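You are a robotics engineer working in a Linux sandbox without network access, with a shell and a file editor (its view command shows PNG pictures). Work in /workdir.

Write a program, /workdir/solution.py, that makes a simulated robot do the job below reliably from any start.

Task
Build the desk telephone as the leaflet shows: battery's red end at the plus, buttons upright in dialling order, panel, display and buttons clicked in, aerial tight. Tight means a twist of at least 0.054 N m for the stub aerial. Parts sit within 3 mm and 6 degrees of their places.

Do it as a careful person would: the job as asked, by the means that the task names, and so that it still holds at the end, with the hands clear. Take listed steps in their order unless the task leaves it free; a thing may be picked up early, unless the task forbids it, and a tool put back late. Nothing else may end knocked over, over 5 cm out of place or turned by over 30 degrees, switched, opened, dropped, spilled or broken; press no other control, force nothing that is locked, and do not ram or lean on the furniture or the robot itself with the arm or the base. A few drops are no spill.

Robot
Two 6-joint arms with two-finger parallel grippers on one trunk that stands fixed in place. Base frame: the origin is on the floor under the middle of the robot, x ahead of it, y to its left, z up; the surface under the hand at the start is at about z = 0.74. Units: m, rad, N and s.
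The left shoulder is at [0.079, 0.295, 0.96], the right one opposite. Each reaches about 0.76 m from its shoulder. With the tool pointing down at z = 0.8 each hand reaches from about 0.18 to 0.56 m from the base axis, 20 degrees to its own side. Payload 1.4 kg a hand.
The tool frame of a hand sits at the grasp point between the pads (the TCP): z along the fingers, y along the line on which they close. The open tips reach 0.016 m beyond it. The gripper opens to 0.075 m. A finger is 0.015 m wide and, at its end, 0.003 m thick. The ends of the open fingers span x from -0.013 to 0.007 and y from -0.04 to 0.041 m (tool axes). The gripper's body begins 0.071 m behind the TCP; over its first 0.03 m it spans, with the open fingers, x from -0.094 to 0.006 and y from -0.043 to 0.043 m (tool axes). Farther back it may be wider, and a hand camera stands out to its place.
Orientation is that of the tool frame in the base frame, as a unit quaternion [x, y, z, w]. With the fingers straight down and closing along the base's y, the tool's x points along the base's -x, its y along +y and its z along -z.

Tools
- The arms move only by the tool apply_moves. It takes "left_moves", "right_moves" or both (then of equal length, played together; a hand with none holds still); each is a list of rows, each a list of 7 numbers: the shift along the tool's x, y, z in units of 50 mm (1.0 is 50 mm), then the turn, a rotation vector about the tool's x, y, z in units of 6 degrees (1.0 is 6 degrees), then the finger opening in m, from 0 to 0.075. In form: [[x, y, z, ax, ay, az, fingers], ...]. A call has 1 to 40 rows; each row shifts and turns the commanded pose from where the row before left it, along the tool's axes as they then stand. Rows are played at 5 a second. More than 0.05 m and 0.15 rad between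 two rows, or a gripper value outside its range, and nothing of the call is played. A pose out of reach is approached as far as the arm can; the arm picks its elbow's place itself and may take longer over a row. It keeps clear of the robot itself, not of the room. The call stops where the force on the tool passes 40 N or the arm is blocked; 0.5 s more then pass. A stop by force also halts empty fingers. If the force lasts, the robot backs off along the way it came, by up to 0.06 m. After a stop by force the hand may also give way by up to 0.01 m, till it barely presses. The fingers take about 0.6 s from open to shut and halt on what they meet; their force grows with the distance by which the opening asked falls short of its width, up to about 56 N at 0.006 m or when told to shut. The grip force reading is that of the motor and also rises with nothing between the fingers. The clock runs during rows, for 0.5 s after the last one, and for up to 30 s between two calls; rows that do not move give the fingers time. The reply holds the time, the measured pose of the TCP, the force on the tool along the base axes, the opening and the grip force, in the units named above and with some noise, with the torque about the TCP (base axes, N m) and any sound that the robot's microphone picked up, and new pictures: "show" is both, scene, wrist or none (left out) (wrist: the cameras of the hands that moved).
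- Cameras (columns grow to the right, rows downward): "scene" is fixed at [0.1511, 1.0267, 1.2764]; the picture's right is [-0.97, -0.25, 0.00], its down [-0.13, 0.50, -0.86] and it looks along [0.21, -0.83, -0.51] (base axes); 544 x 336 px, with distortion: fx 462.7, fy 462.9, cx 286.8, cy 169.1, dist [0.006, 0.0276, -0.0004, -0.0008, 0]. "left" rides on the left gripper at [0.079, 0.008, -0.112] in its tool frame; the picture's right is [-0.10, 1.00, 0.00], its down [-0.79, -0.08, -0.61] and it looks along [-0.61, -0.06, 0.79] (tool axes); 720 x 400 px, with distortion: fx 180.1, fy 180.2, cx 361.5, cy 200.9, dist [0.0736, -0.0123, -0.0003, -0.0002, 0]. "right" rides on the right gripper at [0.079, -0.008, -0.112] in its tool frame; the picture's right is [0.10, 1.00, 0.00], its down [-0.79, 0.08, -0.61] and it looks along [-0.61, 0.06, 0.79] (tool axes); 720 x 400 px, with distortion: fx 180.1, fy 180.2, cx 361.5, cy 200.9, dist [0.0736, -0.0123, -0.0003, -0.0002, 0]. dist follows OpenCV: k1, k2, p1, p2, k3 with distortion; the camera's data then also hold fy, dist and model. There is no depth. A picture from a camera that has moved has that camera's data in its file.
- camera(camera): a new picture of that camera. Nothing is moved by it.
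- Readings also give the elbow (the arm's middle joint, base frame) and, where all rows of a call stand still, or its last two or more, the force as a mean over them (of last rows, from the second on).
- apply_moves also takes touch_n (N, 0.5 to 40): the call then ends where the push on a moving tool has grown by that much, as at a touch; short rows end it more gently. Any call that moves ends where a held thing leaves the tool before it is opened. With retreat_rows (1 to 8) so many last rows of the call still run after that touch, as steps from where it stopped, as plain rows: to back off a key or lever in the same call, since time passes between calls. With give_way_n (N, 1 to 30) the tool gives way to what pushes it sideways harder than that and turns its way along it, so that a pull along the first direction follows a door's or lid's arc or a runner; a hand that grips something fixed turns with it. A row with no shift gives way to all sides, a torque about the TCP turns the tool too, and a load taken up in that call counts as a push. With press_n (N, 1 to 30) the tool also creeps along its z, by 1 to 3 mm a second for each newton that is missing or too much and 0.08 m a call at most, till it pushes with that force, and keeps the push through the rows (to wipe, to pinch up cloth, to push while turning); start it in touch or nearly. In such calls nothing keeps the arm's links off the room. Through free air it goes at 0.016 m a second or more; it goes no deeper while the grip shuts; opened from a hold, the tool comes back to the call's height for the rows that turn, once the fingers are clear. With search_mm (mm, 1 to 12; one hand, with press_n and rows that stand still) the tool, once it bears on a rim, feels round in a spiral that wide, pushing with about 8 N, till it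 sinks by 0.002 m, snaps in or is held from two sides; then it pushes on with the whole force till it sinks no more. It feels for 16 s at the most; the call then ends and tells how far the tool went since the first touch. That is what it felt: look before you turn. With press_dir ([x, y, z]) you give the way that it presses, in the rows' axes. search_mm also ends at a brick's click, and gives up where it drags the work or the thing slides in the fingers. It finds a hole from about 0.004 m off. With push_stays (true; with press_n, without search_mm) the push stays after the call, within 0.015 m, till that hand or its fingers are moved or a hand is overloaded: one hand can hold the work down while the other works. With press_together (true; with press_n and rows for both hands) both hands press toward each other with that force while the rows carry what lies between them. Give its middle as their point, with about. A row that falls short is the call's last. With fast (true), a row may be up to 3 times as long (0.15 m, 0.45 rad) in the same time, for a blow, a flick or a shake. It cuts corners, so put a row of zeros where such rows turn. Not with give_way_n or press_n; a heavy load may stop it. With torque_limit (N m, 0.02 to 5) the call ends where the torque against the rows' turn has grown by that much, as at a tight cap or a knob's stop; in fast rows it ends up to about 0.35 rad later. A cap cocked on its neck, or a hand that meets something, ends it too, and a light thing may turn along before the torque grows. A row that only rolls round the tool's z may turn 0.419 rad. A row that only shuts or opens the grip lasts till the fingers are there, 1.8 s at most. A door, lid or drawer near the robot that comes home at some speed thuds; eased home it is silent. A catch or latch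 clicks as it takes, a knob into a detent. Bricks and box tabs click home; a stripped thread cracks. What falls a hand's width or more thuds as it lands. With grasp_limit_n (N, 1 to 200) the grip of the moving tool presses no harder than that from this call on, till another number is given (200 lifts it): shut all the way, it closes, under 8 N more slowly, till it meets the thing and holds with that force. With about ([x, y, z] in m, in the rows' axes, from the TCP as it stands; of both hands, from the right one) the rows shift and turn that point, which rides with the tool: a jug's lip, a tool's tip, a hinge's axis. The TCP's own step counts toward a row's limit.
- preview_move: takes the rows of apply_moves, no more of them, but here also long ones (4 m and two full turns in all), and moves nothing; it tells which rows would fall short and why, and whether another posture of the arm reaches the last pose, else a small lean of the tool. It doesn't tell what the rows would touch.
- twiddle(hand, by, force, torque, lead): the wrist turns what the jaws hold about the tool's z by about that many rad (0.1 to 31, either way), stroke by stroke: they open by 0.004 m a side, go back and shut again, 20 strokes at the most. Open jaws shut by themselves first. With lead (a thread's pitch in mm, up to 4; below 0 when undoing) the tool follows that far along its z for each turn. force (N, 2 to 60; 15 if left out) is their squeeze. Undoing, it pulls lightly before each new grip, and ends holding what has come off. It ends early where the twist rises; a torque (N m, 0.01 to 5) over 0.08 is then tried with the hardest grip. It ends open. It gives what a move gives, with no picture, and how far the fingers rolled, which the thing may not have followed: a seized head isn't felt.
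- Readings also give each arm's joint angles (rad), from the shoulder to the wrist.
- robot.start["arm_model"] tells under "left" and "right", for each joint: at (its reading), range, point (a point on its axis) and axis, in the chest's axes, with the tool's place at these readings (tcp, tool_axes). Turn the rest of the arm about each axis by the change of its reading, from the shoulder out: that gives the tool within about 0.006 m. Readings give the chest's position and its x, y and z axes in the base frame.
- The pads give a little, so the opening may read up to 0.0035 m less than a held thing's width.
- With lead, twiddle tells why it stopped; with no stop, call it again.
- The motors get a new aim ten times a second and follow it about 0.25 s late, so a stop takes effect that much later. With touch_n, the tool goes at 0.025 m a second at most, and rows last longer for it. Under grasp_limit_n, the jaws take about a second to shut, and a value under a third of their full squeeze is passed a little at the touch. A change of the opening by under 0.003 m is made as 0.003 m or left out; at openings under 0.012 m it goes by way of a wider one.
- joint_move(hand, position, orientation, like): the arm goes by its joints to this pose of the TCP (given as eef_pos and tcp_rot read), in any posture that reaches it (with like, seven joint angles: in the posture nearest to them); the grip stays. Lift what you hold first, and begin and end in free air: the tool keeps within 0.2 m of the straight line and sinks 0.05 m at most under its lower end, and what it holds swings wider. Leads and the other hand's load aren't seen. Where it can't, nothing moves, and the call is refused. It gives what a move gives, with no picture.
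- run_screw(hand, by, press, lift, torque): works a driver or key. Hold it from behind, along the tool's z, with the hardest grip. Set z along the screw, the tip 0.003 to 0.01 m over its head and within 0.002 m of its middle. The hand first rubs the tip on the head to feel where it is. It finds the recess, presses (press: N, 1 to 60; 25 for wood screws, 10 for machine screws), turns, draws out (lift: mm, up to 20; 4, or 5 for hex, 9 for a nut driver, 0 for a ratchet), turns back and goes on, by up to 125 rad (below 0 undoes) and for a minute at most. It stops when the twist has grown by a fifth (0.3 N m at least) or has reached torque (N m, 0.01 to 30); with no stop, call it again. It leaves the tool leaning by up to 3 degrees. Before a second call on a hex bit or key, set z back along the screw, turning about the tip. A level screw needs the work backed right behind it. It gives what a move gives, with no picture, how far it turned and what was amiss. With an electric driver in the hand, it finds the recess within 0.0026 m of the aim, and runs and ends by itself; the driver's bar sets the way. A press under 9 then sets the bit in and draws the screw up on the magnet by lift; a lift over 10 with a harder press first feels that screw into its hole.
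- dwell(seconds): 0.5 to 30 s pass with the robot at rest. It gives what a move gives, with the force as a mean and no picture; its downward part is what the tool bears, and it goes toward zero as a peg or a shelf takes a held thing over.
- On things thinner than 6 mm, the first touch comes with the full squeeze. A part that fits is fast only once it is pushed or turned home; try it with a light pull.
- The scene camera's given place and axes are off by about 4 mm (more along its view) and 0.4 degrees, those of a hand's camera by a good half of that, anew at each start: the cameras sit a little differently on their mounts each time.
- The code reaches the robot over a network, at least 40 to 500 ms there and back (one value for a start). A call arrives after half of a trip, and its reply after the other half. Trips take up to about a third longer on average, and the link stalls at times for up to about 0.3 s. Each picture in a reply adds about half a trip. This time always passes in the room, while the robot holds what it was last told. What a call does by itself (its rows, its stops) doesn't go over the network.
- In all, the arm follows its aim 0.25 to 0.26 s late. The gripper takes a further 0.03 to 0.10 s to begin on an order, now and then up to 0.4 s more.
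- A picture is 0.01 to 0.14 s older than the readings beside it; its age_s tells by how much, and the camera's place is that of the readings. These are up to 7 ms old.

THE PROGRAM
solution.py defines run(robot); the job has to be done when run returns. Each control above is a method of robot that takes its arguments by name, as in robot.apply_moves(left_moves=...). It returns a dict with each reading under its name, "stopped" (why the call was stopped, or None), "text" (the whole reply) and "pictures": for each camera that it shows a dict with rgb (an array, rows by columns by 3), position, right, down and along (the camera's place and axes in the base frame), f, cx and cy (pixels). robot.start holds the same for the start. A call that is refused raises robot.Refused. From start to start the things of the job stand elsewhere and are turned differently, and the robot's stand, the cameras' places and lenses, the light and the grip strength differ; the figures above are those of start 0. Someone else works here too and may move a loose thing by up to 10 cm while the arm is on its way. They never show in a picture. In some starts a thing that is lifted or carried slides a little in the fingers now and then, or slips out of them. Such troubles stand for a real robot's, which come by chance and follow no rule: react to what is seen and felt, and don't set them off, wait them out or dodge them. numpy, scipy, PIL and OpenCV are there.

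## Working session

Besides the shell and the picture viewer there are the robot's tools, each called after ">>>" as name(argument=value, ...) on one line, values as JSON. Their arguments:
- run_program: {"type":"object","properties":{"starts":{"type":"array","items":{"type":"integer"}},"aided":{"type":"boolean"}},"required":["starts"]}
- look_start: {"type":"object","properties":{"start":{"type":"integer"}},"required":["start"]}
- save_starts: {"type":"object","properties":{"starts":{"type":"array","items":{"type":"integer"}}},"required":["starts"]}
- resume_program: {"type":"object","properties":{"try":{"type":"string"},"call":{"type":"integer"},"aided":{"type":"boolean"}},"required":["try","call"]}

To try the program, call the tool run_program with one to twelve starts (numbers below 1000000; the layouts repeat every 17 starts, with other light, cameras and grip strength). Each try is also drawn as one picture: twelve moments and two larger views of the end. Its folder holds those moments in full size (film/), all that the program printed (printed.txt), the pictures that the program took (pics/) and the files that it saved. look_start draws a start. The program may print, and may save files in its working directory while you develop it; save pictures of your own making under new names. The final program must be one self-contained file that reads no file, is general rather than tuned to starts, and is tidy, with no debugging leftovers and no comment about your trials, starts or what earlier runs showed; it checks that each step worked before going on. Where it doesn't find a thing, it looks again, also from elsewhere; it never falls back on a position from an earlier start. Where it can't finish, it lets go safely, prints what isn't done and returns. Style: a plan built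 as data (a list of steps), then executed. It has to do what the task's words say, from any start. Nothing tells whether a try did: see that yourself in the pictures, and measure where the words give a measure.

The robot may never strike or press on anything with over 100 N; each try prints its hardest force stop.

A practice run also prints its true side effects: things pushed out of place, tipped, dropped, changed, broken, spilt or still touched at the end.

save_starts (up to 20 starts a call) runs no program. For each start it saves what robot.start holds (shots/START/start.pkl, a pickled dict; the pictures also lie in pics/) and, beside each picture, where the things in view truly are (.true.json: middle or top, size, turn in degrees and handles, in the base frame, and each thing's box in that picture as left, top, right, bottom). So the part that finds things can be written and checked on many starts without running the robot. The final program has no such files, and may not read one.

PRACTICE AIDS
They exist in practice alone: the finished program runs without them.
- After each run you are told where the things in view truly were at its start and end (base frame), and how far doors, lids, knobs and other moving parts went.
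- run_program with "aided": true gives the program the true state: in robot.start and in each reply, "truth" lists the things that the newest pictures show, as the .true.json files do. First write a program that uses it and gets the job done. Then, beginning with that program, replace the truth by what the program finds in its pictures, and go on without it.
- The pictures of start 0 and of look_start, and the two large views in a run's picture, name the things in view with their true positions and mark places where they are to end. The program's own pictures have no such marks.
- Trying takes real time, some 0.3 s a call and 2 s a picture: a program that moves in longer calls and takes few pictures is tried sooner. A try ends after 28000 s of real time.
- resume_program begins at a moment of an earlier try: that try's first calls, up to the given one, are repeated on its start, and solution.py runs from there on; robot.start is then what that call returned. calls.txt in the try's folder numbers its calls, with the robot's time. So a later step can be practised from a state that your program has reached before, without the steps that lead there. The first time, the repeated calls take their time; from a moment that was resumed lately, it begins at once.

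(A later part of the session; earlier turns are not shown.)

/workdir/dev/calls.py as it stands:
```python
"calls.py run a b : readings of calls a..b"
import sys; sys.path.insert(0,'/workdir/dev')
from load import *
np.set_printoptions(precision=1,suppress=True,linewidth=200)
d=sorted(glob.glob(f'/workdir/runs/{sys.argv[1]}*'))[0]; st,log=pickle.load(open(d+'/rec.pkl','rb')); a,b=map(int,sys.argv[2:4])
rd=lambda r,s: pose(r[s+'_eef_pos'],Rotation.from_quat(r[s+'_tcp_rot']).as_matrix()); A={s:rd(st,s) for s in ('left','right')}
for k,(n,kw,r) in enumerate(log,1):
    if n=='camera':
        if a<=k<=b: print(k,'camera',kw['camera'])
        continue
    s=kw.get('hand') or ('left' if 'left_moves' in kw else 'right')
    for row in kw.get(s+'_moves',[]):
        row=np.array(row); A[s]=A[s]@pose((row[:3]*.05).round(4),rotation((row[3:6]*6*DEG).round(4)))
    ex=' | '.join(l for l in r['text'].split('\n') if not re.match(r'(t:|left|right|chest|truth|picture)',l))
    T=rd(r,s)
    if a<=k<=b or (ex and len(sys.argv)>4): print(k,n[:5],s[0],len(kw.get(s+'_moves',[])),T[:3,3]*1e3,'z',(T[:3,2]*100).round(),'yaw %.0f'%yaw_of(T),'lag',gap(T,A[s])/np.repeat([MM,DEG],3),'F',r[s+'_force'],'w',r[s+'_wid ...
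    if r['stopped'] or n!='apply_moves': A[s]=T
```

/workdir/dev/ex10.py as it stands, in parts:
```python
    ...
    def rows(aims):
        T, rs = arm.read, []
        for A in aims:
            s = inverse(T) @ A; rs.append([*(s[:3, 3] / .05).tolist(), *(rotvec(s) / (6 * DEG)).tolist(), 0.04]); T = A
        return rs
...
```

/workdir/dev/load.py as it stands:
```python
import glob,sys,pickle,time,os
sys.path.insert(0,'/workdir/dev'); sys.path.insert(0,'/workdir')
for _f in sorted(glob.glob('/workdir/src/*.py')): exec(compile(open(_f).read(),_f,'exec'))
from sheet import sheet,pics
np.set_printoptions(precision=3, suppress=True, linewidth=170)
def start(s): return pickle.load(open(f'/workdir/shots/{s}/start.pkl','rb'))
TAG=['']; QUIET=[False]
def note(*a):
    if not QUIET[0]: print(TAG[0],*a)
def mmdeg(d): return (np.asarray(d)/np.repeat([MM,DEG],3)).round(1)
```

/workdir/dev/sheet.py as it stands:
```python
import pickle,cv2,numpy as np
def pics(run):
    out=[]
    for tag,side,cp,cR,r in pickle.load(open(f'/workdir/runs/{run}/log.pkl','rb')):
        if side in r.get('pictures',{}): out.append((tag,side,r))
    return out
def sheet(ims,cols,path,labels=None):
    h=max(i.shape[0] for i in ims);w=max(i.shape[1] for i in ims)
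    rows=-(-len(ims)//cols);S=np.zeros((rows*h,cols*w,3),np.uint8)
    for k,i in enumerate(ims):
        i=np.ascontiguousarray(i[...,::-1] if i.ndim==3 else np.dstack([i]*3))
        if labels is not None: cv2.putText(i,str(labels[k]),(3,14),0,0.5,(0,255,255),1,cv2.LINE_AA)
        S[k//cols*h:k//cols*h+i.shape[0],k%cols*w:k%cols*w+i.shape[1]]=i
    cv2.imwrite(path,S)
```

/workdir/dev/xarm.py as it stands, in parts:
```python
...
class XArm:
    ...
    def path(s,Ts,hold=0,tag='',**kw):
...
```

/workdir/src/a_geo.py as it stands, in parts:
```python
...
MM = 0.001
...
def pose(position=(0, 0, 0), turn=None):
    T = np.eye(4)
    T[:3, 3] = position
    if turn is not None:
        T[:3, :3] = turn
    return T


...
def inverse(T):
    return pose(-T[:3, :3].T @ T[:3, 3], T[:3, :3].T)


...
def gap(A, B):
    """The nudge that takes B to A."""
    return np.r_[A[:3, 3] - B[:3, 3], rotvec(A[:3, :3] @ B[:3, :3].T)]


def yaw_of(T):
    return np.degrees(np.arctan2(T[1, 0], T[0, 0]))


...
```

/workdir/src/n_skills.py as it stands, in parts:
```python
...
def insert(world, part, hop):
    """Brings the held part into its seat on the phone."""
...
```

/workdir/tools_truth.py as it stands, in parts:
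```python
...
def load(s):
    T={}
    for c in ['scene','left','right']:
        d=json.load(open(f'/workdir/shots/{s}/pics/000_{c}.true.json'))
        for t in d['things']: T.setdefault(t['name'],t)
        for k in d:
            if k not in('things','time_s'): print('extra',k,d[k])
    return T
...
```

```bash
cd /workdir/dev; cat > t_lag2.py <<'E'
import pickle,numpy as np
np.set_printoptions(precision=2,suppress=True,linewidth=200)
DEG=np.pi/180
out=pickle.load(open('/tmp/lag.pkl','rb'))
S=[]
for a,o in zip(out,out[1:]):
    p=o['path']
    if len(p)==9 and abs(p[-1]-p[0]).max()<4*DEG and abs(p[1]-p[2]).max()<1e-4 and a['s']==o['s'] and o['F'][2]<4 and a['F'][2]<4:
        S.append((o,a))
print(len(S))
for j in range(6):
    X=np.array([[1,(o['q0']-o['path'][0])[j]/DEG,(o['path'][-1]-o['path'][0])[j]/DEG,(o['path'][-1]-o['path'][1])[j]/DEG,(a['q0']-a['path'][0])[j]/DEG] for o,a in S]); y=np.array([(o['q1']-o['path'][-1])[j]/DEG for o,a in S])
    c=np.linalg.lstsq(X,y,rcond=None)[0]
    print(j,'lag mean %.2f sd %.2f'%(y.mean(),y.std()),'sd of change %.2f'%(y-X[:,1]).std(),'coef',c,'res %.2f'%(y-X@c).std())
# cartesian
X=np.array([np.r_[1,(a['T'][:3,3]-a['A'][:3,3])[2]*1e3,(o['A'][:3,3]-a['A'][:3,3])[2]*1e3] for o,a in S]); y=np.array([(o['T'][:3,3]-o['A'][:3,3])[2]*1e3 for o,a in S])
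c=np.linalg.lstsq(X,y,rcond=None)[0]; print('z',y.mean(),y.std(),c,(y-X@c).std())
for name,f in (('radial',0),('tang',1)):
    def comp(v,o):
        r=o['T'][:2,3]-[0.06,0.3 if o['s']=='left' else -0.3]; r/=np.linalg.norm(r)
        return 1e3*(v[:2]@r if f==0 else v[0]*-r[1]+v[1]*r[0])
    X=np.array([np.r_[1,comp(a['T'][:3,3]-a['A'][:3,3],o),comp(o['A'][:3,3]-a['A'][:3,3],o),(a['T'][:3,3]-a['A'][:3,3])[2]*1e3,(o['A'][:3,3]-a['A'][:3,3])[2]*1e3] for o,a in S]); y=np.array([comp(o['T'][:3,3]-o['A'][:3,3],o) for o,a in S])
    c=np.linalg.lstsq(X,y,rcond=None)[0]; print(name,y.mean(),y.std(),c,(y-X@c).std())
E
python t_lag2.py; head -30 ex5.py | cut -c1-200; wc -l ex*.py
```

```text
281
0 lag mean 0.04 sd 0.10 sd of change 0.07 coef [ 0.02  0.63 -0.1   0.53  0.15] res 0.06
1 lag mean -0.18 sd 0.24 sd of change 0.23 coef [-0.08  0.51 -0.1   0.05  0.1 ] res 0.18
2 lag mean -0.14 sd 0.41 sd of change 0.39 coef [-0.08  0.46 -0.03 -0.01  0.16] res 0.32
3 lag mean 0.53 sd 0.33 sd of change 0.39 coef [ 0.    0.35 -0.03 -0.2   0.18] res 0.26
4 lag mean -0.05 sd 0.41 sd of change 0.14 coef [ 0.01  0.81 -0.27 -1.52  0.14] res 0.10
5 lag mean -0.11 sd 0.38 sd of change 0.14 coef [-0.02  0.81 -0.37  1.78  0.03] res 0.10
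z 1.8861492646887859 1.162421849054539 [ 1.35  0.24 -0.05] 1.0270051919408918
radial -0.9911537025075787 0.8947416530319605 [-0.96  0.34  0.14  0.13 -0.04] 0.748034714269675
tang -0.17886193990614985 1.1834418381751948 [-0.05  0.88 -0.09  0.01 -0.  ] 0.49634461443200806
import pickle, os, time
LOG=[]
def ori(yaw,pitch,roll=0): return spin('z',yaw)@spin('y',-pitch)@spin('x',roll)@pose(turn=np.diag([-1.,1,-1]))
class XArm:
    def __init__(s,robot,side):
        s.robot,s.side=robot,side; s.C=Chain(robot.start['arm_model'][side],pose(robot.start['chest position'])); s.take(robot.start); s.aim=s.read.copy(); s.grip=0.075
        p=robot.start['pictures'][side]; s.M=inverse(s.read)@pose(p['position'],np.array([p['right'],p['down'],p['along']]).T)
    def take(s,r): s.read=pose(r[s.side+'_eef_pos'],Rotation.from_quat(r[s.side+'_tcp_rot']).as_matrix())
    def path(s,Ts,hold=0,tag='',**kw):
        rows=[]
        for T in Ts:
            d=gap(T,s.aim); n=int(max(1,np.ceil(np.linalg.norm(d[:3])/.047),np.ceil(np.linalg.norm(d[3:])/.14)))
            for i in range(n):
                N=nudge(s.aim,d/n); E=inverse(s.aim)@N; rows.append([float(v) for v in (*(E[:3,3]/.05),*(rotvec(E)/(6*DEG)),s.grip)]); s.aim=N
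        rows+=[[0]*6+[s.grip]]*hold
        while rows:
            part,rows=rows[:40],rows[40:]
            r=s.robot.apply_moves(**{s.side+'_moves':part},**(kw if not rows else {}))
        s.take(r); LOG.append((tag,s.side,s.aim[:3,3].copy(),s.aim[:3,:3].copy(),r))
        if r['stopped'] or 'reach' in r['text']: print(tag,'STOP',r['stopped'],r['text'][:150])
        return r
    def travel(s,T,**kw):
        q0,q1=s.C.solve(s.aim)[0],s.C.solve(T)[0]; P=s.C.forward(np.linspace(q0,q1,30))
        L=sum(max(np.linalg.norm(gap(a,b)[:3])/.045,np.linalg.norm(gap(a,b)[3:])/.135) for a,b in zip(P[1:],P[:-1]))
        P=s.C.forward(np.linspace(q0,q1,int(L)+2))[1:]; P[-1]=T
        return s.path(P,**kw)
def run(robot):
    t=time.time(); a=np.random.rand(800,800); [a@a for i in range(10)]; print('cpu',os.cpu_count(),time.time()-t)
    tr={t['name']:t for t in robot.start['truth']}
    b=tr['main circuit board']['centre']; x0=b[0]-0.498+0.205; yc=b[1]+0.075+0.13
   19 ex1.py
   18 ex10.py
   40 ex11.py
    6 ex12.py
   31 ex2.py
   28 ex3.py
   32 ex4.py
   57 ex5.py
   28 ex6.py
   62 ex7.py
   43 ex8.py
   16 ex9.py
   27 exlib.py
  407 total
```

```bash
cd /workdir/dev; cat > t_drift.py <<'E'
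import sys; sys.path.insert(0,'/workdir/dev')
from load import *
np.set_printoptions(precision=1,suppress=True,linewidth=200)
rd=lambda r,s: pose(r[s+'_eef_pos'],Rotation.from_quat(r[s+'_tcp_rot']).as_matrix())
cam=lambda p: pose(p['position'],np.array([p['right'],p['down'],p['along']]).T)
for run in sys.argv[1:]:
    d=sorted(glob.glob(f'/workdir/runs/{run}*'))[0]; st,log=pickle.load(open(d+'/rec.pkl','rb'))
    M={s:inverse(rd(st,s))@cam(st['pictures'][s]) for s in ('left','right')}
    D={}
    for k,((n0,kw0,r0),(n,kw,r)) in enumerate(zip(log,log[1:]),2):
        if n=='camera' and n0=='apply_moves' and kw['camera']+'_moves' in kw0:
            s=kw['camera']; rows=np.array(kw0[s+'_moves']); rest=0
            while rest<len(rows) and not rows[-1-rest,:6].any(): rest+=1
            g=gap(cam(r['pictures'][s])@inverse(M[s]),rd(r0,s))[:3]/MM
            D.setdefault((rest,r0[s+'_force'][2]>4),[]).append(np.linalg.norm(g))
            if run==sys.argv[1] and 104<k<130: print(k,rest,g,r0[s+'_force'])
    for key,v in sorted(D.items()): print(run,key,len(v),np.percentile(v,[25,50,75,90,100]))
E
python t_drift.py 019_start57 019_start54 019_start59; python calls.py 019_start57 104 130
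```

```text
105 0 [-1.5  0.3 -0.1] [0.8, 0.9, 0.5]
107 2 [-1.6  0.3  0. ] [-1.0, -0.6, 2.0]
112 2 [-1.6  0.5 -0.4] [-3.8, -5.4, 6.8]
115 2 [-1.7  0.1 -0.1] [-0.7, -1.1, 0.3]
120 2 [-1.4  0.5 -0.3] [0.4, -0.8, 7.6]
123 2 [-1.7  0.3 -0. ] [4.4, 4.1, -1.1]
129 2 [-1.4  0.4  0. ] [0.0, -1.5, 2.9]
019_start57 (0, False) 82 [0.6 0.9 1.8 2.8 4.9]
019_start57 (1, False) 6 [0.5 0.8 0.9 1.4 1.8]
019_start57 (1, True) 1 [0.9 0.9 0.9 0.9 0.9]
019_start57 (2, False) 42 [0.4 0.6 1.4 1.7 1.9]
019_start57 (2, True) 12 [0.7 1.2 1.7 1.8 1.8]
019_start57 (4, False) 14 [0.5 1.1 1.6 1.8 1.9]
019_start57 (4, True) 6 [0.3 0.6 0.8 1.  1.1]
019_start54 (0, False) 155 [0.7 0.9 1.3 1.7 2.8]
019_start54 (0, True) 1 [2.1 2.1 2.1 2.1 2.1]
019_start54 (1, False) 10 [0.3 0.5 0.6 0.6 0.7]
019_start54 (2, False) 49 [0.4 0.6 0.8 1.3 2.4]
019_start54 (2, True) 7 [0.5 0.7 2.  2.1 2.2]
019_start54 (4, False) 36 [0.5 0.8 1.1 1.7 2.3]
019_start54 (4, True) 6 [0.5 0.7 0.9 1.  1.1]
019_start59 (0, False) 33 [0.5 0.7 1.5 3.1 3.6]
019_start59 (4, False) 4 [0.6 0.8 1.  1.1 1.2]
019_start59 (4, True) 3 [0.8 0.9 0.9 0.9 0.9]
104 apply r 11 [406.3  43.9 798.4] z [ -4.  17. -98.] yaw -92 lag [-0.  -1.2  1.   0.2  0.5  0.4] F [0.8, 0.9, 0.5] w 0.0269 
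105 camera right
106 apply r 3 [408.1  45.5 789.9] z [ -2.  17. -99.] yaw -93 lag [-0.2 -0.8  3.6  0.5  0.4  0.2] F [-1.0, -0.6, 2.0] w 0.0269 
107 camera right
108 apply r 8 [407.3  46.5 783.7] z [ -2.  17. -99.] yaw -93 lag [ 0.  -0.2  2.5  0.3  0.4  0.1] F [-1.0, -1.5, 1.0] w 0.0269 
109 apply r 8 [404.5  45.7 782.9] z [ -3.  17. -99.] yaw -93 lag [-1.  -0.8  0.6  0.2  0.7  0.1] F [1.7, 2.0, -0.6] w 0.0269 
110 apply r 8 [404.9  46.4 785.2] z [ -2.  17. -99.] yaw -93 lag [-1.7 -0.7  0.9  0.3  0.6  0.1] F [0.8, 1.6, 1.1] w 0.0269 
111 apply r 3 [404.6  46.  780.7] z [ -3.  17. -99.] yaw -93 lag [-2.  -1.1  5.4  0.2  0.6  0.1] F [-3.8, -5.4, 6.8] w 0.0269 
112 camera right
113 apply r 1 [403.4  46.7 789.1] z [ -2.  17. -99.] yaw -93 lag [ 0.3  0.3 -3.3  0.  -0.   0.1] F [0.8, 0.1, -1.9] w 0.0269 
114 apply r 8 [404.9  46.5 793.4] z [ -3.  16. -99.] yaw -93 lag [-0.4  0.4  3.3 -0.1  0.1 -0.3] F [-0.7, -1.1, 0.3] w 0.0269 
115 camera right
116 apply r 8 [406.8  45.  783.9] z [ -3.  16. -99.] yaw -92 lag [-1.3 -0.4  2.3 -0.1  0.1 -0.1] F [-0.1, -0.3, 1.1] w 0.0269 
117 apply r 8 [406.7  45.4 784.4] z [ -3.  16. -99.] yaw -92 lag [-0.8 -0.7  2.2 -0.1  0.3 -0.1] F [-0.5, 1.0, 0.6] w 0.0269 
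118 apply r 8 [405.9  45.8 784.3] z [ -3.  16. -99.] yaw -92 lag [-1.  -0.8  1.8 -0.2  0.2 -0.1] F [-0.7, 0.5, 1.4] w 0.0269 
119 apply r 3 [405.9  46.1 780.5] z [ -3.  16. -99.] yaw -92 lag [-0.9 -0.6  6.1 -0.2  0.2 -0.1] F [0.4, -0.8, 7.6] w 0.0269 
120 camera right
121 apply r 1 [404.6  46.3 787.1] z [ -3.  16. -99.] yaw -92 lag [-0.  -0.3 -5.2  0.   0.   0.1] F [1.6, 0.0, -2.2] w 0.0269 
122 apply r 8 [404.1  43.9 789.1] z [ -4.  16. -99.] yaw -92 lag [-1.9 -2.3 -2.7 -0.6  0.5 -0. ] F [4.4, 4.1, -1.1] w 0.0269 
123 camera right
124 apply r 8 [409.3  47.1 790.3] z [ -2.  17. -98.] yaw -92 lag [-1.  -1.   1.4 -0.2  0.3 -0.3] F [-0.3, 0.2, 0.4] w 0.0269 
125 apply r 8 [405.7  44.8 784.3] z [ -2.  17. -99.] yaw -92 lag [-1.9 -2.2 -0.4 -0.4  0.6 -0.3] F [0.4, -0.4, -1.6] w 0.0269 
126 apply r 8 [407.7  47.5 788.7] z [ -2.  18. -98.] yaw -92 lag [-1.  -0.7  2.2 -0.1  0.2 -0.2] F [0.7, 0.7, 0.6] w 0.0269 
127 apply r 8 [406.7  46.5 785.3] z [ -2.  17. -98.] yaw -92 lag [-1.  -0.2  1.4 -0.2  0.3 -0.2] F [0.8, 1.6, 1.8] w 0.0269 
128 apply r 3 [407.   46.2 779.3] z [ -2.  17. -99.] yaw -92 lag [-0.6 -0.6  3.2 -0.4  0.3 -0.2] F [0.0, -1.5, 2.9] w 0.0269 
129 camera right
130 apply r 4 [407.5  45.9 776.4] z [ -2.  17. -98.] yaw -92 lag [-0.1 -0.9  1.8 -0.2  0.2 -0.2] F [0.4, 0.9, 1.2] w 0.0269 
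```

```bash
cd /workdir/dev; cat > t_drift2.py <<'E'
import sys; sys.path.insert(0,'/workdir/dev')
from load import *
np.set_printoptions(precision=2,suppress=True,linewidth=200)
rd=lambda r,s: pose(r[s+'_eef_pos'],Rotation.from_quat(r[s+'_tcp_rot']).as_matrix())
cam=lambda p: pose(p['position'],np.array([p['right'],p['down'],p['along']]).T)
for run in sys.argv[1:]:
    d=sorted(glob.glob(f'/workdir/runs/{run}*'))[0]; st,log=pickle.load(open(d+'/rec.pkl','rb'))
    M={s:inverse(rd(st,s))@cam(st['pictures'][s]) for s in ('left','right')}
    print(st['pictures']['left']['position'],st['pictures']['left']['right'],st['left_tcp_rot'])
    c=0
    for k,((n0,kw0,r0),(n,kw,r)) in enumerate(zip(log,log[1:]),2):
        if n=='camera' and n0=='apply_moves' and kw['camera']+'_moves' in kw0:
            s=kw['camera']; rows=np.array(kw0[s+'_moves']); rest=0
            while rest<len(rows) and not rows[-1-rest,:6].any(): rest+=1
            if rest<2: continue
            c+=1
            if c%2: continue
            T=rd(r0,s); E=inverse(T)@cam(r['pictures'][s])@inverse(M[s]); g=gap(cam(r['pictures'][s]),T@M[s])
            print(k,s[0],T[:3,3],'yaw %4.0f'%yaw_of(T),'tool',mmdeg(gap(E,np.eye(4))),'cam world',mmdeg(g))
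E
python t_drift2.py 019_start57
```

```text
[0.23 0.13 1.12] [ 0.11  0.99 -0.01] [0.005, 1.0, -0.006, 0.001]
52 l [0.25 0.48 0.77] yaw -100 tool [ 0.6 -0.4 -0.3  0.  -0.  -0.1] cam world [ 0.3 -0.8  0.2  0.  -0.   0.1]
61 l [0.32 0.02 0.78] yaw  105 tool [-0.3  0.7 -0.2  0.1 -0.1 -0.2] cam world [ 0.6  0.1  0.1 -0.1  0.   0.2]
69 l [0.32 0.02 0.78] yaw  105 tool [-0.6  0.5 -0.2  0.  -0.1 -0. ] cam world [ 0.5 -0.3  0.1 -0.1 -0.   0. ]
86 l [0.32 0.07 0.78] yaw   90 tool [-0.1  0.5  0.   0.  -0.1 -0.1] cam world [ 0.5  0.1 -0.1 -0.1  0.   0.1]
102 r [ 0.5  -0.13  0.77] yaw  -92 tool [-0.3  1.7  0.   0.1 -0.  -0.1] cam world [-1.7  0.2  0.   0.  -0.1  0.1]
112 r [0.4  0.05 0.78] yaw  -93 tool [-0.4  1.6  0.5  0.1 -0.   0. ] cam world [-1.7  0.4 -0.4  0.  -0.1 -0. ]
120 r [0.41 0.05 0.78] yaw  -92 tool [-0.4  1.4  0.4 -0.  -0.1 -0. ] cam world [-1.3  0.4 -0.4  0.1  0.   0. ]
129 r [0.41 0.05 0.78] yaw  -92 tool [-0.4  1.5  0.1  0.  -0.1  0. ] cam world [-1.6  0.2 -0.2  0.1 -0.  -0. ]
150 l [0.42 0.06 0.81] yaw   90 tool [-0.4  0.6 -0.4 -0.  -0.1 -0.1] cam world [ 0.4 -0.2  0.3 -0.1 -0.   0.1]
174 r [ 0.48 -0.31  0.77] yaw -172 tool [-0.1  0.4  0.1  0.1 -0.1  0. ] cam world [-0.2  0.6 -0.3 -0.1 -0.2 -0. ]
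194 l [0.43 0.06 0.83] yaw   90 tool [-0.4  0.7 -0.4  0.  -0.1 -0.1] cam world [ 0.6 -0.2  0.3 -0.1  0.   0.1]
210 l [0.43 0.06 0.83] yaw   89 tool [-0.4  0.8 -0.2 -0.1 -0.2 -0. ] cam world [ 0.6 -0.  -0.1 -0.2 -0.1  0. ]
238 r [ 0.28 -0.05  0.77] yaw  -82 tool [-0.5  1.7 -0.3  0.1 -0.1  0.1] cam world [-1.9 -0.3  0.5  0.1  0.  -0.1]
260 l [0.38 0.   0.81] yaw  180 tool [-0.2 -0.1 -0.5 -0.  -0.1 -0.2] cam world [ 0.  -0.3  0.4  0.  -0.1  0.2]
278 r [ 0.25 -0.24  0.77] yaw  -96 tool [-0.5  1.4  0.2  0.1 -0.   0. ] cam world [-1.5  0.6 -0.1  0.  -0.1 -0. ]
287 r [0.38 0.09 0.8 ] yaw  -92 tool [-0.3  1.8  0.1 -0.  -0.   0.1] cam world [-1.8  0.4 -0.   0.   0.  -0. ]
308 r [0.38 0.06 0.81] yaw  178 tool [ 0.1  0.2 -0.   0.1 -0.2  0. ] cam world [-0.3  0.5 -0.3 -0.1 -0.1 -0.1]
328 r [ 0.26 -0.14  0.77] yaw  -93 tool [-0.2  1.5  0.4  0.  -0.   0. ] cam world [-1.6  0.2 -0.4  0.  -0.  -0. ]
337 r [0.37 0.04 0.81] yaw  -92 tool [-0.4  1.7  0.1  0.  -0.   0. ] cam world [-1.7  0.4 -0.1  0.  -0.  -0. ]
348 r [0.37 0.03 0.81] yaw  -92 tool [-0.7  1.6  0.2  0.  -0.1 -0. ] cam world [-1.6  0.6 -0.3  0.1 -0.   0. ]
358 r [0.38 0.04 0.8 ] yaw  -92 tool [-0.4  1.6  0.   0.1 -0.  -0. ] cam world [-1.8  0.4 -0.   0.  -0.1  0. ]
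368 r [0.38 0.03 0.8 ] yaw  -92 tool [-0.5  1.5  0.3 -0.  -0.   0.1] cam world [-1.5  0.5 -0.3  0.   0.  -0.1]
375 r [0.38 0.03 0.8 ] yaw  -92 tool [-0.2  1.7  0.1  0.  -0.1  0. ] cam world [-1.8 -0.  -0.2  0.1 -0.  -0. ]
396 l [0.38 0.04 0.81] yaw -180 tool [-0.3 -0.3  0.   0.1 -0.  -0.1] cam world [ 0.2 -0.3 -0.1 -0.1 -0.   0.1]
413 r [ 0.36 -0.23  0.77] yaw  179 tool [-0.1  0.4 -0.2  0.1 -0.2  0. ] cam world [-0.2  0.5 -0.1 -0.1 -0.2 -0. ]
425 r [0.35 0.1  0.8 ] yaw  178 tool [ 0.2  0.2  0.4  0.1 -0.1  0.1] cam world [-0.2  0.5 -0.6 -0.1 -0.1 -0.1]
445 r [0.35 0.1  0.8 ] yaw  178 tool [-0.1  0.1 -0.1  0.1 -0.1 -0. ] cam world [-0.1  0.2 -0.1 -0.1 -0.1  0. ]
453 r [0.35 0.1  0.8 ] yaw  178 tool [ 0.   0.3 -0.3  0.1 -0.2  0. ] cam world [-0.4  0.5 -0.  -0.1 -0.2 -0. ]
462 r [0.35 0.1  0.8 ] yaw  178 tool [-0.2  0.2 -0.   0.1 -0.  -0. ] cam world [ 0.1  0.5 -0.  -0.1 -0.  -0. ]
477 r [0.35 0.1  0.8 ] yaw  178 tool [-0.2 -0.1 -0.3  0.1 -0.1  0. ] cam world [-0.   0.1  0.1 -0.1 -0.1 -0. ]
501 l [0.35 0.1  0.81] yaw   90 tool [-0.3  0.8 -0.5  0.  -0.1 -0.1] cam world [ 0.7 -0.   0.3 -0.1  0.   0.1]
518 r [ 0.31 -0.13  0.77] yaw  171 tool [ 0.   0.1 -0.   0.  -0.1 -0. ] cam world [-0.2  0.2 -0.1 -0.  -0.1  0. ]
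527 r [0.35 0.07 0.8 ] yaw  178 tool [-0.   0.3  0.4  0.1 -0.   0. ] cam world [-0.   0.4 -0.4 -0.1 -0.  -0. ]
555 r [ 0.41 -0.09  0.77] yaw  -71 tool [-0.5  1.9  0.1  0.  -0.1 -0.1] cam world [-1.8 -0.2  0.2  0.1 -0.   0. ]
576 r [0.35 0.04 0.81] yaw  178 tool [-0.1  0.1 -0.1  0.1 -0.1  0. ] cam world [-0.2  0.4 -0.1 -0.1 -0.1 -0. ]
593 r [ 0.36 -0.18  0.77] yaw  173 tool [ 0.2  0.2 -0.2  0.  -0.1 -0. ] cam world [-0.3  0.3  0.1 -0.  -0.1  0. ]
606 r [0.33 0.1  0.81] yaw  178 tool [-0.3  0.2  0.1  0.1 -0.1 -0. ] cam world [ 0.1  0.3 -0.2 -0.1 -0.1  0. ]
```

```bash
cd /workdir; cat src/k_find.py; sed -n 1,75p src/d_view.py; grep -n "\.read\b\|given" src/*.py | grep -v "^src/h_arm"
```

```text
# ---------------------------------------------------------------- finding parts in pictures

class Overhead:
    """Pictures laid over each other on a level plane, as maps of tints and of edges in cells of 2 mm."""

    cell = 2 * MM

    def __init__(self, views, low, high, height):
        self.low, self.size = low, np.array([fft.next_fast_len(int(n / 4)) * 4 for n in (high - low) / self.cell + 4])
        xs, ys = (low[k] + (np.arange(self.size[k] // 4) * 4 + 1.5) * self.cell for k in (0, 1))
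        points = grid(xs, ys, [height]).reshape(len(xs), len(ys), 3)
        fine, coarse = tuple(self.size[::-1] * 2), tuple(self.size[::-1])
        total, weights = 0.0, 1e-3
        for view in views:
            pixels = cv2.resize(view.project(points).astype(np.float32), fine)
            clear = cv2.remap(1 - view.blocked, pixels, None, cv2.INTER_NEAREST)
            sight = view.T[:3, 3] - points
            weight = cv2.resize((0.04 * sight[..., 2] / np.linalg.norm(sight, axis=2) ** 3).astype(np.float32) ** 2, coarse)
            weight *= cv2.resize(cv2.erode(clear, np.ones((5, 5))), coarse, interpolation=cv2.INTER_NEAREST)
            tones = cv2.remap(view.tones, pixels, None, cv2.INTER_LINEAR)
            dx, dy = (cv2.Sobel(tones, -1, *order, scale=1 / 8) for order in ((0, 1), (1, 0)))
            xx, xy, yy = (cv2.transform(product, np.ones((1, 3))) for product in (dx * dx, dx * dy, dy * dy))
            edges = np.dstack([xx - yy, 2 * xy]) / (xx + yy + 0.003)[..., None]
            edges, tones = (cv2.resize(image, coarse, interpolation=cv2.INTER_AREA) for image in (edges, tones))
            total, weights = total + np.dstack([view.tints(tones), edges]) * weight[..., None], weights + weight
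        self.spectra = fft.rfft2(np.moveaxis(total / weights[..., None], 2, 0).astype(np.float32))

    def sweep(self, channel, points, weights):
        """For every cell, the weighted sum of a map at points round it."""
        kernel = np.zeros(self.size, np.float32)
        np.add.at(kernel, tuple(np.rint(-points[:, :2].T / self.cell).astype(int) % self.size[:, None]), weights)
        return self.spectra[channel] * fft.rfft2(kernel)

    def match(self, kind, side, height):
        """For every cell, how well a part lying on that side has its middle there, and the yaw at which it does."""
        centred = side @ shift(*-kind.shape.middle)
        corners = apply(centred, kind.shape.hull)[:, :2]
        corners = corners[ConvexHull(corners).vertices]
        outline, normals = [], []
        for a, b in zip(corners, np.roll(corners, -1, axis=0)):
            count = int(round(np.linalg.norm(b - a) / MM))
            outline += [(*a + (b - a) * (k + 0.5) / count, 0) for k in range(count)]
            normals += [np.arctan2(*(b - a)[::-1]) + np.pi / 2] * count
        if kind in (BASE, PANEL):
            level = abs(kind.shape.points[:, 2] - height * MM) < MM
            outline = apply(centred, kind.shape.points[level])
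            normals = np.arctan2(*kind.shape.tangents[level, 1::-1].T) + np.pi / 2
        steps = 1 if len(kind.twins) > 2 and side[2, 2] > 0.5 else int(np.pi * kind.shape.radius / 0.004) * 2
        best, yaws = np.zeros(self.size), np.zeros(self.size)
        for yaw in np.arange((steps + 1) // 2 if kind in (BUTTON, AERIAL, HANDSET, BOARD) else steps) * 360 / steps:
            turn, doubled = spin("z", yaw), 2 * (np.array(normals) + yaw * DEG)
            edges = sum(self.sweep(-2 + k, apply(turn, outline), wave(doubled) / len(outline))
                        for k, wave in enumerate((np.cos, np.sin)))
            tints = sum(self.sweep(tint, apply(turn @ centred, points), 1 / len(points) / len(kind.paint))
                        for points, tint in kind.paint)
            score = fft.irfft2(edges, self.size) * fft.irfft2(tints, self.size) ** 2
            yaws[score > best], best = yaw, np.maximum(score, best)
        return best, yaws


def nearest(views, point, count):
    """The pictures that show a point from nearest."""
    views = [view for view in views if view.shows(point[None])[0]]
    return sorted(views, key=lambda view: np.linalg.norm(view.T[:3, 3] - point))[:count]


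def painted(part, views):
    """How well the pictures show a part's tints."""
    shares = []
    for points, tint in part.kind.paint:
        points = apply(part.T, points)
        found = np.concatenate([[]] + [view.tints(view.sample(points[None], view.tones)[0])[view.shows(points), tint]
                                       for view in views])
        shares += [found.mean()] if len(found) else []
    return np.mean(shares) if shares else 0.0


def covered(bodies, points):
    """Which points lie within the outline of one of the bodies, seen from above."""
    inside = np.zeros(len(points), bool)
    for body in bodies:
        planes = ConvexHull(apply(body.T, body.shape.hull)[:, :2]).equations
        inside |= (points[:, :2] @ planes[:, :2].T + planes[:, 2]).max(1) < 0.005
    return inside


class Finder:
    """Searches a stretch of the table, as some pictures show it, for parts that are not yet accounted for."""

    def __init__(self, world, views, middle=None, span=1.0):
        self.world, self.views = world, views
        centre = world.mat.T[:2, 3]
        middle = centre if middle is None else middle[:2]
        self.low = np.maximum(middle - span, centre - MAT.high[:2] - 0.04)
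        self.high = np.minimum(middle + span, centre + MAT.high[:2] + 0.06)
        self.overhead = functools.lru_cache(None)(
            lambda height: Overhead(views, self.low - 0.05, self.high + 0.05, MAT_TOP + height * MM))

    def candidates(self, kind, count):
        """The places (x, y) that look most like a kind's middle, with the yaw for each of its sides."""
        scores, yaws = map(np.array, zip(*(self.overhead(height).match(kind, side, height) for side, height in kind.sides)))
        ahead = self.low[0] - 0.05 + np.arange(scores.shape[1]) * Overhead.cell - self.world.mat.T[0, 3]
        score = scores.max(0) * (1 - 0.5 * ramp(abs(ahead), 0.18, 0.2))[:, None]
        cells = np.argwhere((score > 0.06) & (score == cv2.dilate(score, np.ones((11, 11)))))
        places = self.low - 0.05 + cells * Overhead.cell
        free = ((places > self.low) & (places < self.high)).all(1) & ~covered(self.world.lying() + self.world.fixtures, places)
        order = [k for k in np.argsort(-score[tuple(cells.T)]) if free[k]][:count]
        return [(places[k], yaws[:, cells[k, 0], cells[k, 1]], score[tuple(cells[k])]) for k in order]

    def examine(self, kind, place, yaws):
        """The best fit of a kind about a place, with its merit."""
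        views, fits = nearest(self.views, np.r_[place, MAT_TOP + 0.01], 4), [(0.0, None)]
        for view in views:
            view.blockers = self.world.lying()
        for (side, _), yaw in zip(kind.sides, yaws):
            for turn in {BASE: (0, 90, 180, 270), BUTTON: (0, 90), PANEL: (0, 180), AERIAL: (0, 180)}.get(kind, (0,)):
                trial = Part("", kind)
                trial.T, trial.raised = flat_pose(*place, 0, yaw + turn) @ side @ shift(*-kind.shape.middle), side[2, 3]
                fits.append((self.world.refit(trial, views, 22 if kind is BASE else 5) * painted(trial, views), trial))
        return max(fits, key=lambda fit: fit[0])

    def find(self, parts):
        """Gives the parts, which are all of one kind, the best places that are convincing."""
        kind = parts[0].kind
        candidates = self.candidates(kind, len(parts) + 3 + len(parts) // 2)
        fits = [self.examine(kind, place, yaws) for place, yaws, _ in candidates]
        note(parts[0].name, ' '.join('%.2f/%.2f' % (c[2], f[0]) for c, f in zip(candidates, fits)))  #D
        waiting = list(parts)
        fits = [(merit * likeness ** 0.3, trial) for (merit, trial), (*_, likeness) in zip(fits, candidates)]
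        for merit, trial in sorted(fits, key=lambda fit: -fit[0]):
            if waiting and merit > 0.25 and not covered(self.world.lying(), trial.middle[None])[0]:
                part = waiting.pop(0)
                part.T, part.raised, part.leeway = trial.T, trial.raised, trial.leeway


# ---------------------------------------------------------------- pictures and fitting shapes to them

Profiles = collections.namedtuple("Profiles", "points share rate place strength contrast")
PALE, DARK, GREEN, RED, BRIGHT, OTHER = range(6)


def ramp(values, low, high):
    return np.clip((values - low) / (high - low), 0, 1)


def spread(along, about):
    """A pose's covariance from its deviations in mm and degrees (one figure or three each)."""
    return np.diag(np.r_[np.ones(3) * along * MM, np.ones(3) * about * DEG] ** 2)


def lever(origin, point):
    """Turns a nudge about `origin` into the same motion as a nudge about `point`."""
    A = np.eye(6)
    A[:3, 3:] = -np.cross(np.eye(3), point[:3, 3] - origin[:3, 3])
    return A


class Body:
    """A shape at a believed pose. Without a `doubt` (covariance) a fit leaves it where it is."""

    def __init__(self, shape, T, doubt=None):
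        self.shape, self.T, self.doubt = shape, T, doubt

    @property
    def middle(self):
        return apply(self.T, self.shape.middle)


class View:
    """A picture with its lens and its camera's believed pose."""

    def __init__(self, picture):
        self.rgb = picture["rgb"]
        self.focal = np.array([picture["f"], picture.get("fy", picture["f"])])
        self.centre = np.array([picture["cx"], picture["cy"]])
        self.lens = np.array(picture.get("dist", np.zeros(5)), float)
        axes = Rotation.from_matrix(np.array([picture["right"], picture["down"], picture["along"]]).T)
        self.read = self.T = pose(picture["position"], axes.as_matrix())
        self.doubt = self.mat_tone = None
        self.blocked = np.zeros(self.rgb.shape[:2], np.uint8)
        self.blockers = []

    def smooth(self):
        return cv2.GaussianBlur(self.rgb.astype(np.float32), (0, 0), 0.6)

    def blue(self):
        red, green, blue = cv2.split(cv2.GaussianBlur(self.smooth, (0, 0), 1.0))
        return cv2.morphologyEx(np.minimum(blue - red, 3 * (blue - green)) / (blue + red + 20), cv2.MORPH_CLOSE,
                                np.ones((5, 5)))

    def tones(self):
        return np.log(self.smooth + 8)

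    def tints(self, tones):
        """How far tones are pale, dark, green, red, pale or green, and anything but the mat's blue (on the last axis)."""
        red, green, blue = np.moveaxis(tones - self.mat_tone, -1, 0)
        greenness, light = green - (red + blue) / 2, (red + green + blue) / 3
        is_green, is_red = ramp(greenness, 0.1, 0.2), ramp(-greenness, 0.2, 0.35)
        other = np.maximum(ramp(red - blue, 0.12, 0.35), is_green)
        plain = other * (1 - is_green) * (1 - is_red)
        pale, dark = plain * ramp(light, -0.1, 0.2), plain * ramp(-light, -0.15, 0.1)
        return np.stack([pale, dark, is_green, is_red, pale + is_green, other], -1)

    def from_hand(self, mount):
        """The same picture in the tool's frame, with nothing counted as hidden."""
src/b_shape.py:58:        """Edges round an outline; the two faces' normals are given as (outward, upward)."""
src/b_shape.py:99:        """Which edge points face an eye that is given in the shape's own frame."""
src/d_view.py:45:        self.read = self.T = pose(picture["position"], axes.as_matrix())
src/i_room.py:34:        """For each pose, the least height of the points (given in its axes) over what is below them."""
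src/j_world.py:37:        view.blocked = gripper_mask(view, view.read @ inverse(arm.mount), arm.width)
src/j_world.py:40:            self.mat.T = shift(*(view.read - self.locate(arm, picture, learn=False).T)[:2, 3]) @ self.mat.T
src/j_world.py:45:        adjust([view.from_hand(arm.given) for view in views], [fingers], (6, 4, 3, 2, 1.5, 1))
src/j_world.py:46:        change = arm.mount @ inverse(arm.given) @ fingers.T
src/j_world.py:47:        arm.mount = inverse(fingers.T) @ arm.given
src/j_world.py:75:        read = view.read @ inverse(arm.given)
src/j_world.py:149:        arm.read = view.read @ inverse(arm.given)
src/j_world.py:188:        """Fits the held part to a picture, given how it may lie off about the pinch. Returns the hold and its support."""
src/l_route.py:58:    """Setting-down costs, given that a part may be let go leaning a little. Also returns the grips to pose by."""
src/n_skills.py:40:    upright = np.r_[arm.T[2, :3], 0, 0, 0] * np.sqrt(arm.calibration.truth(arm.read)[1][2, 2])
src/n_skills.py:43:    note('   grip', e, 'w %.1f' % (arm.width / MM), 'sup %.2f' % arm.clearness, mmdeg(gap(arm.hold, H)), 'sz %.2f' % (arm.calibration.truth(arm.read)[1][2, 2] ** .5 / MM))  #D
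src/n_skills.py:151:        lag, R0 = gap(arm.aim, arm.read), arm.read
src/n_skills.py:153:        note('  twiddle', arm.reply['stopped'], extra(arm.reply), {k: v for k, v in arm.reply.items() if not k.startswith(('left', 'right', 'chest', 'text', 'pict', 'truth'))}, mmdeg(gap(arm.read, R0)), 'lag0', mmdeg(lag), 'w', arm.width, arm.reply[arm.side + '_wrist_torque'], arm.reply[arm.side + '_force'])  #D
src/n_skills.py:155:        arm.aim = nudge(arm.read, lag)
```

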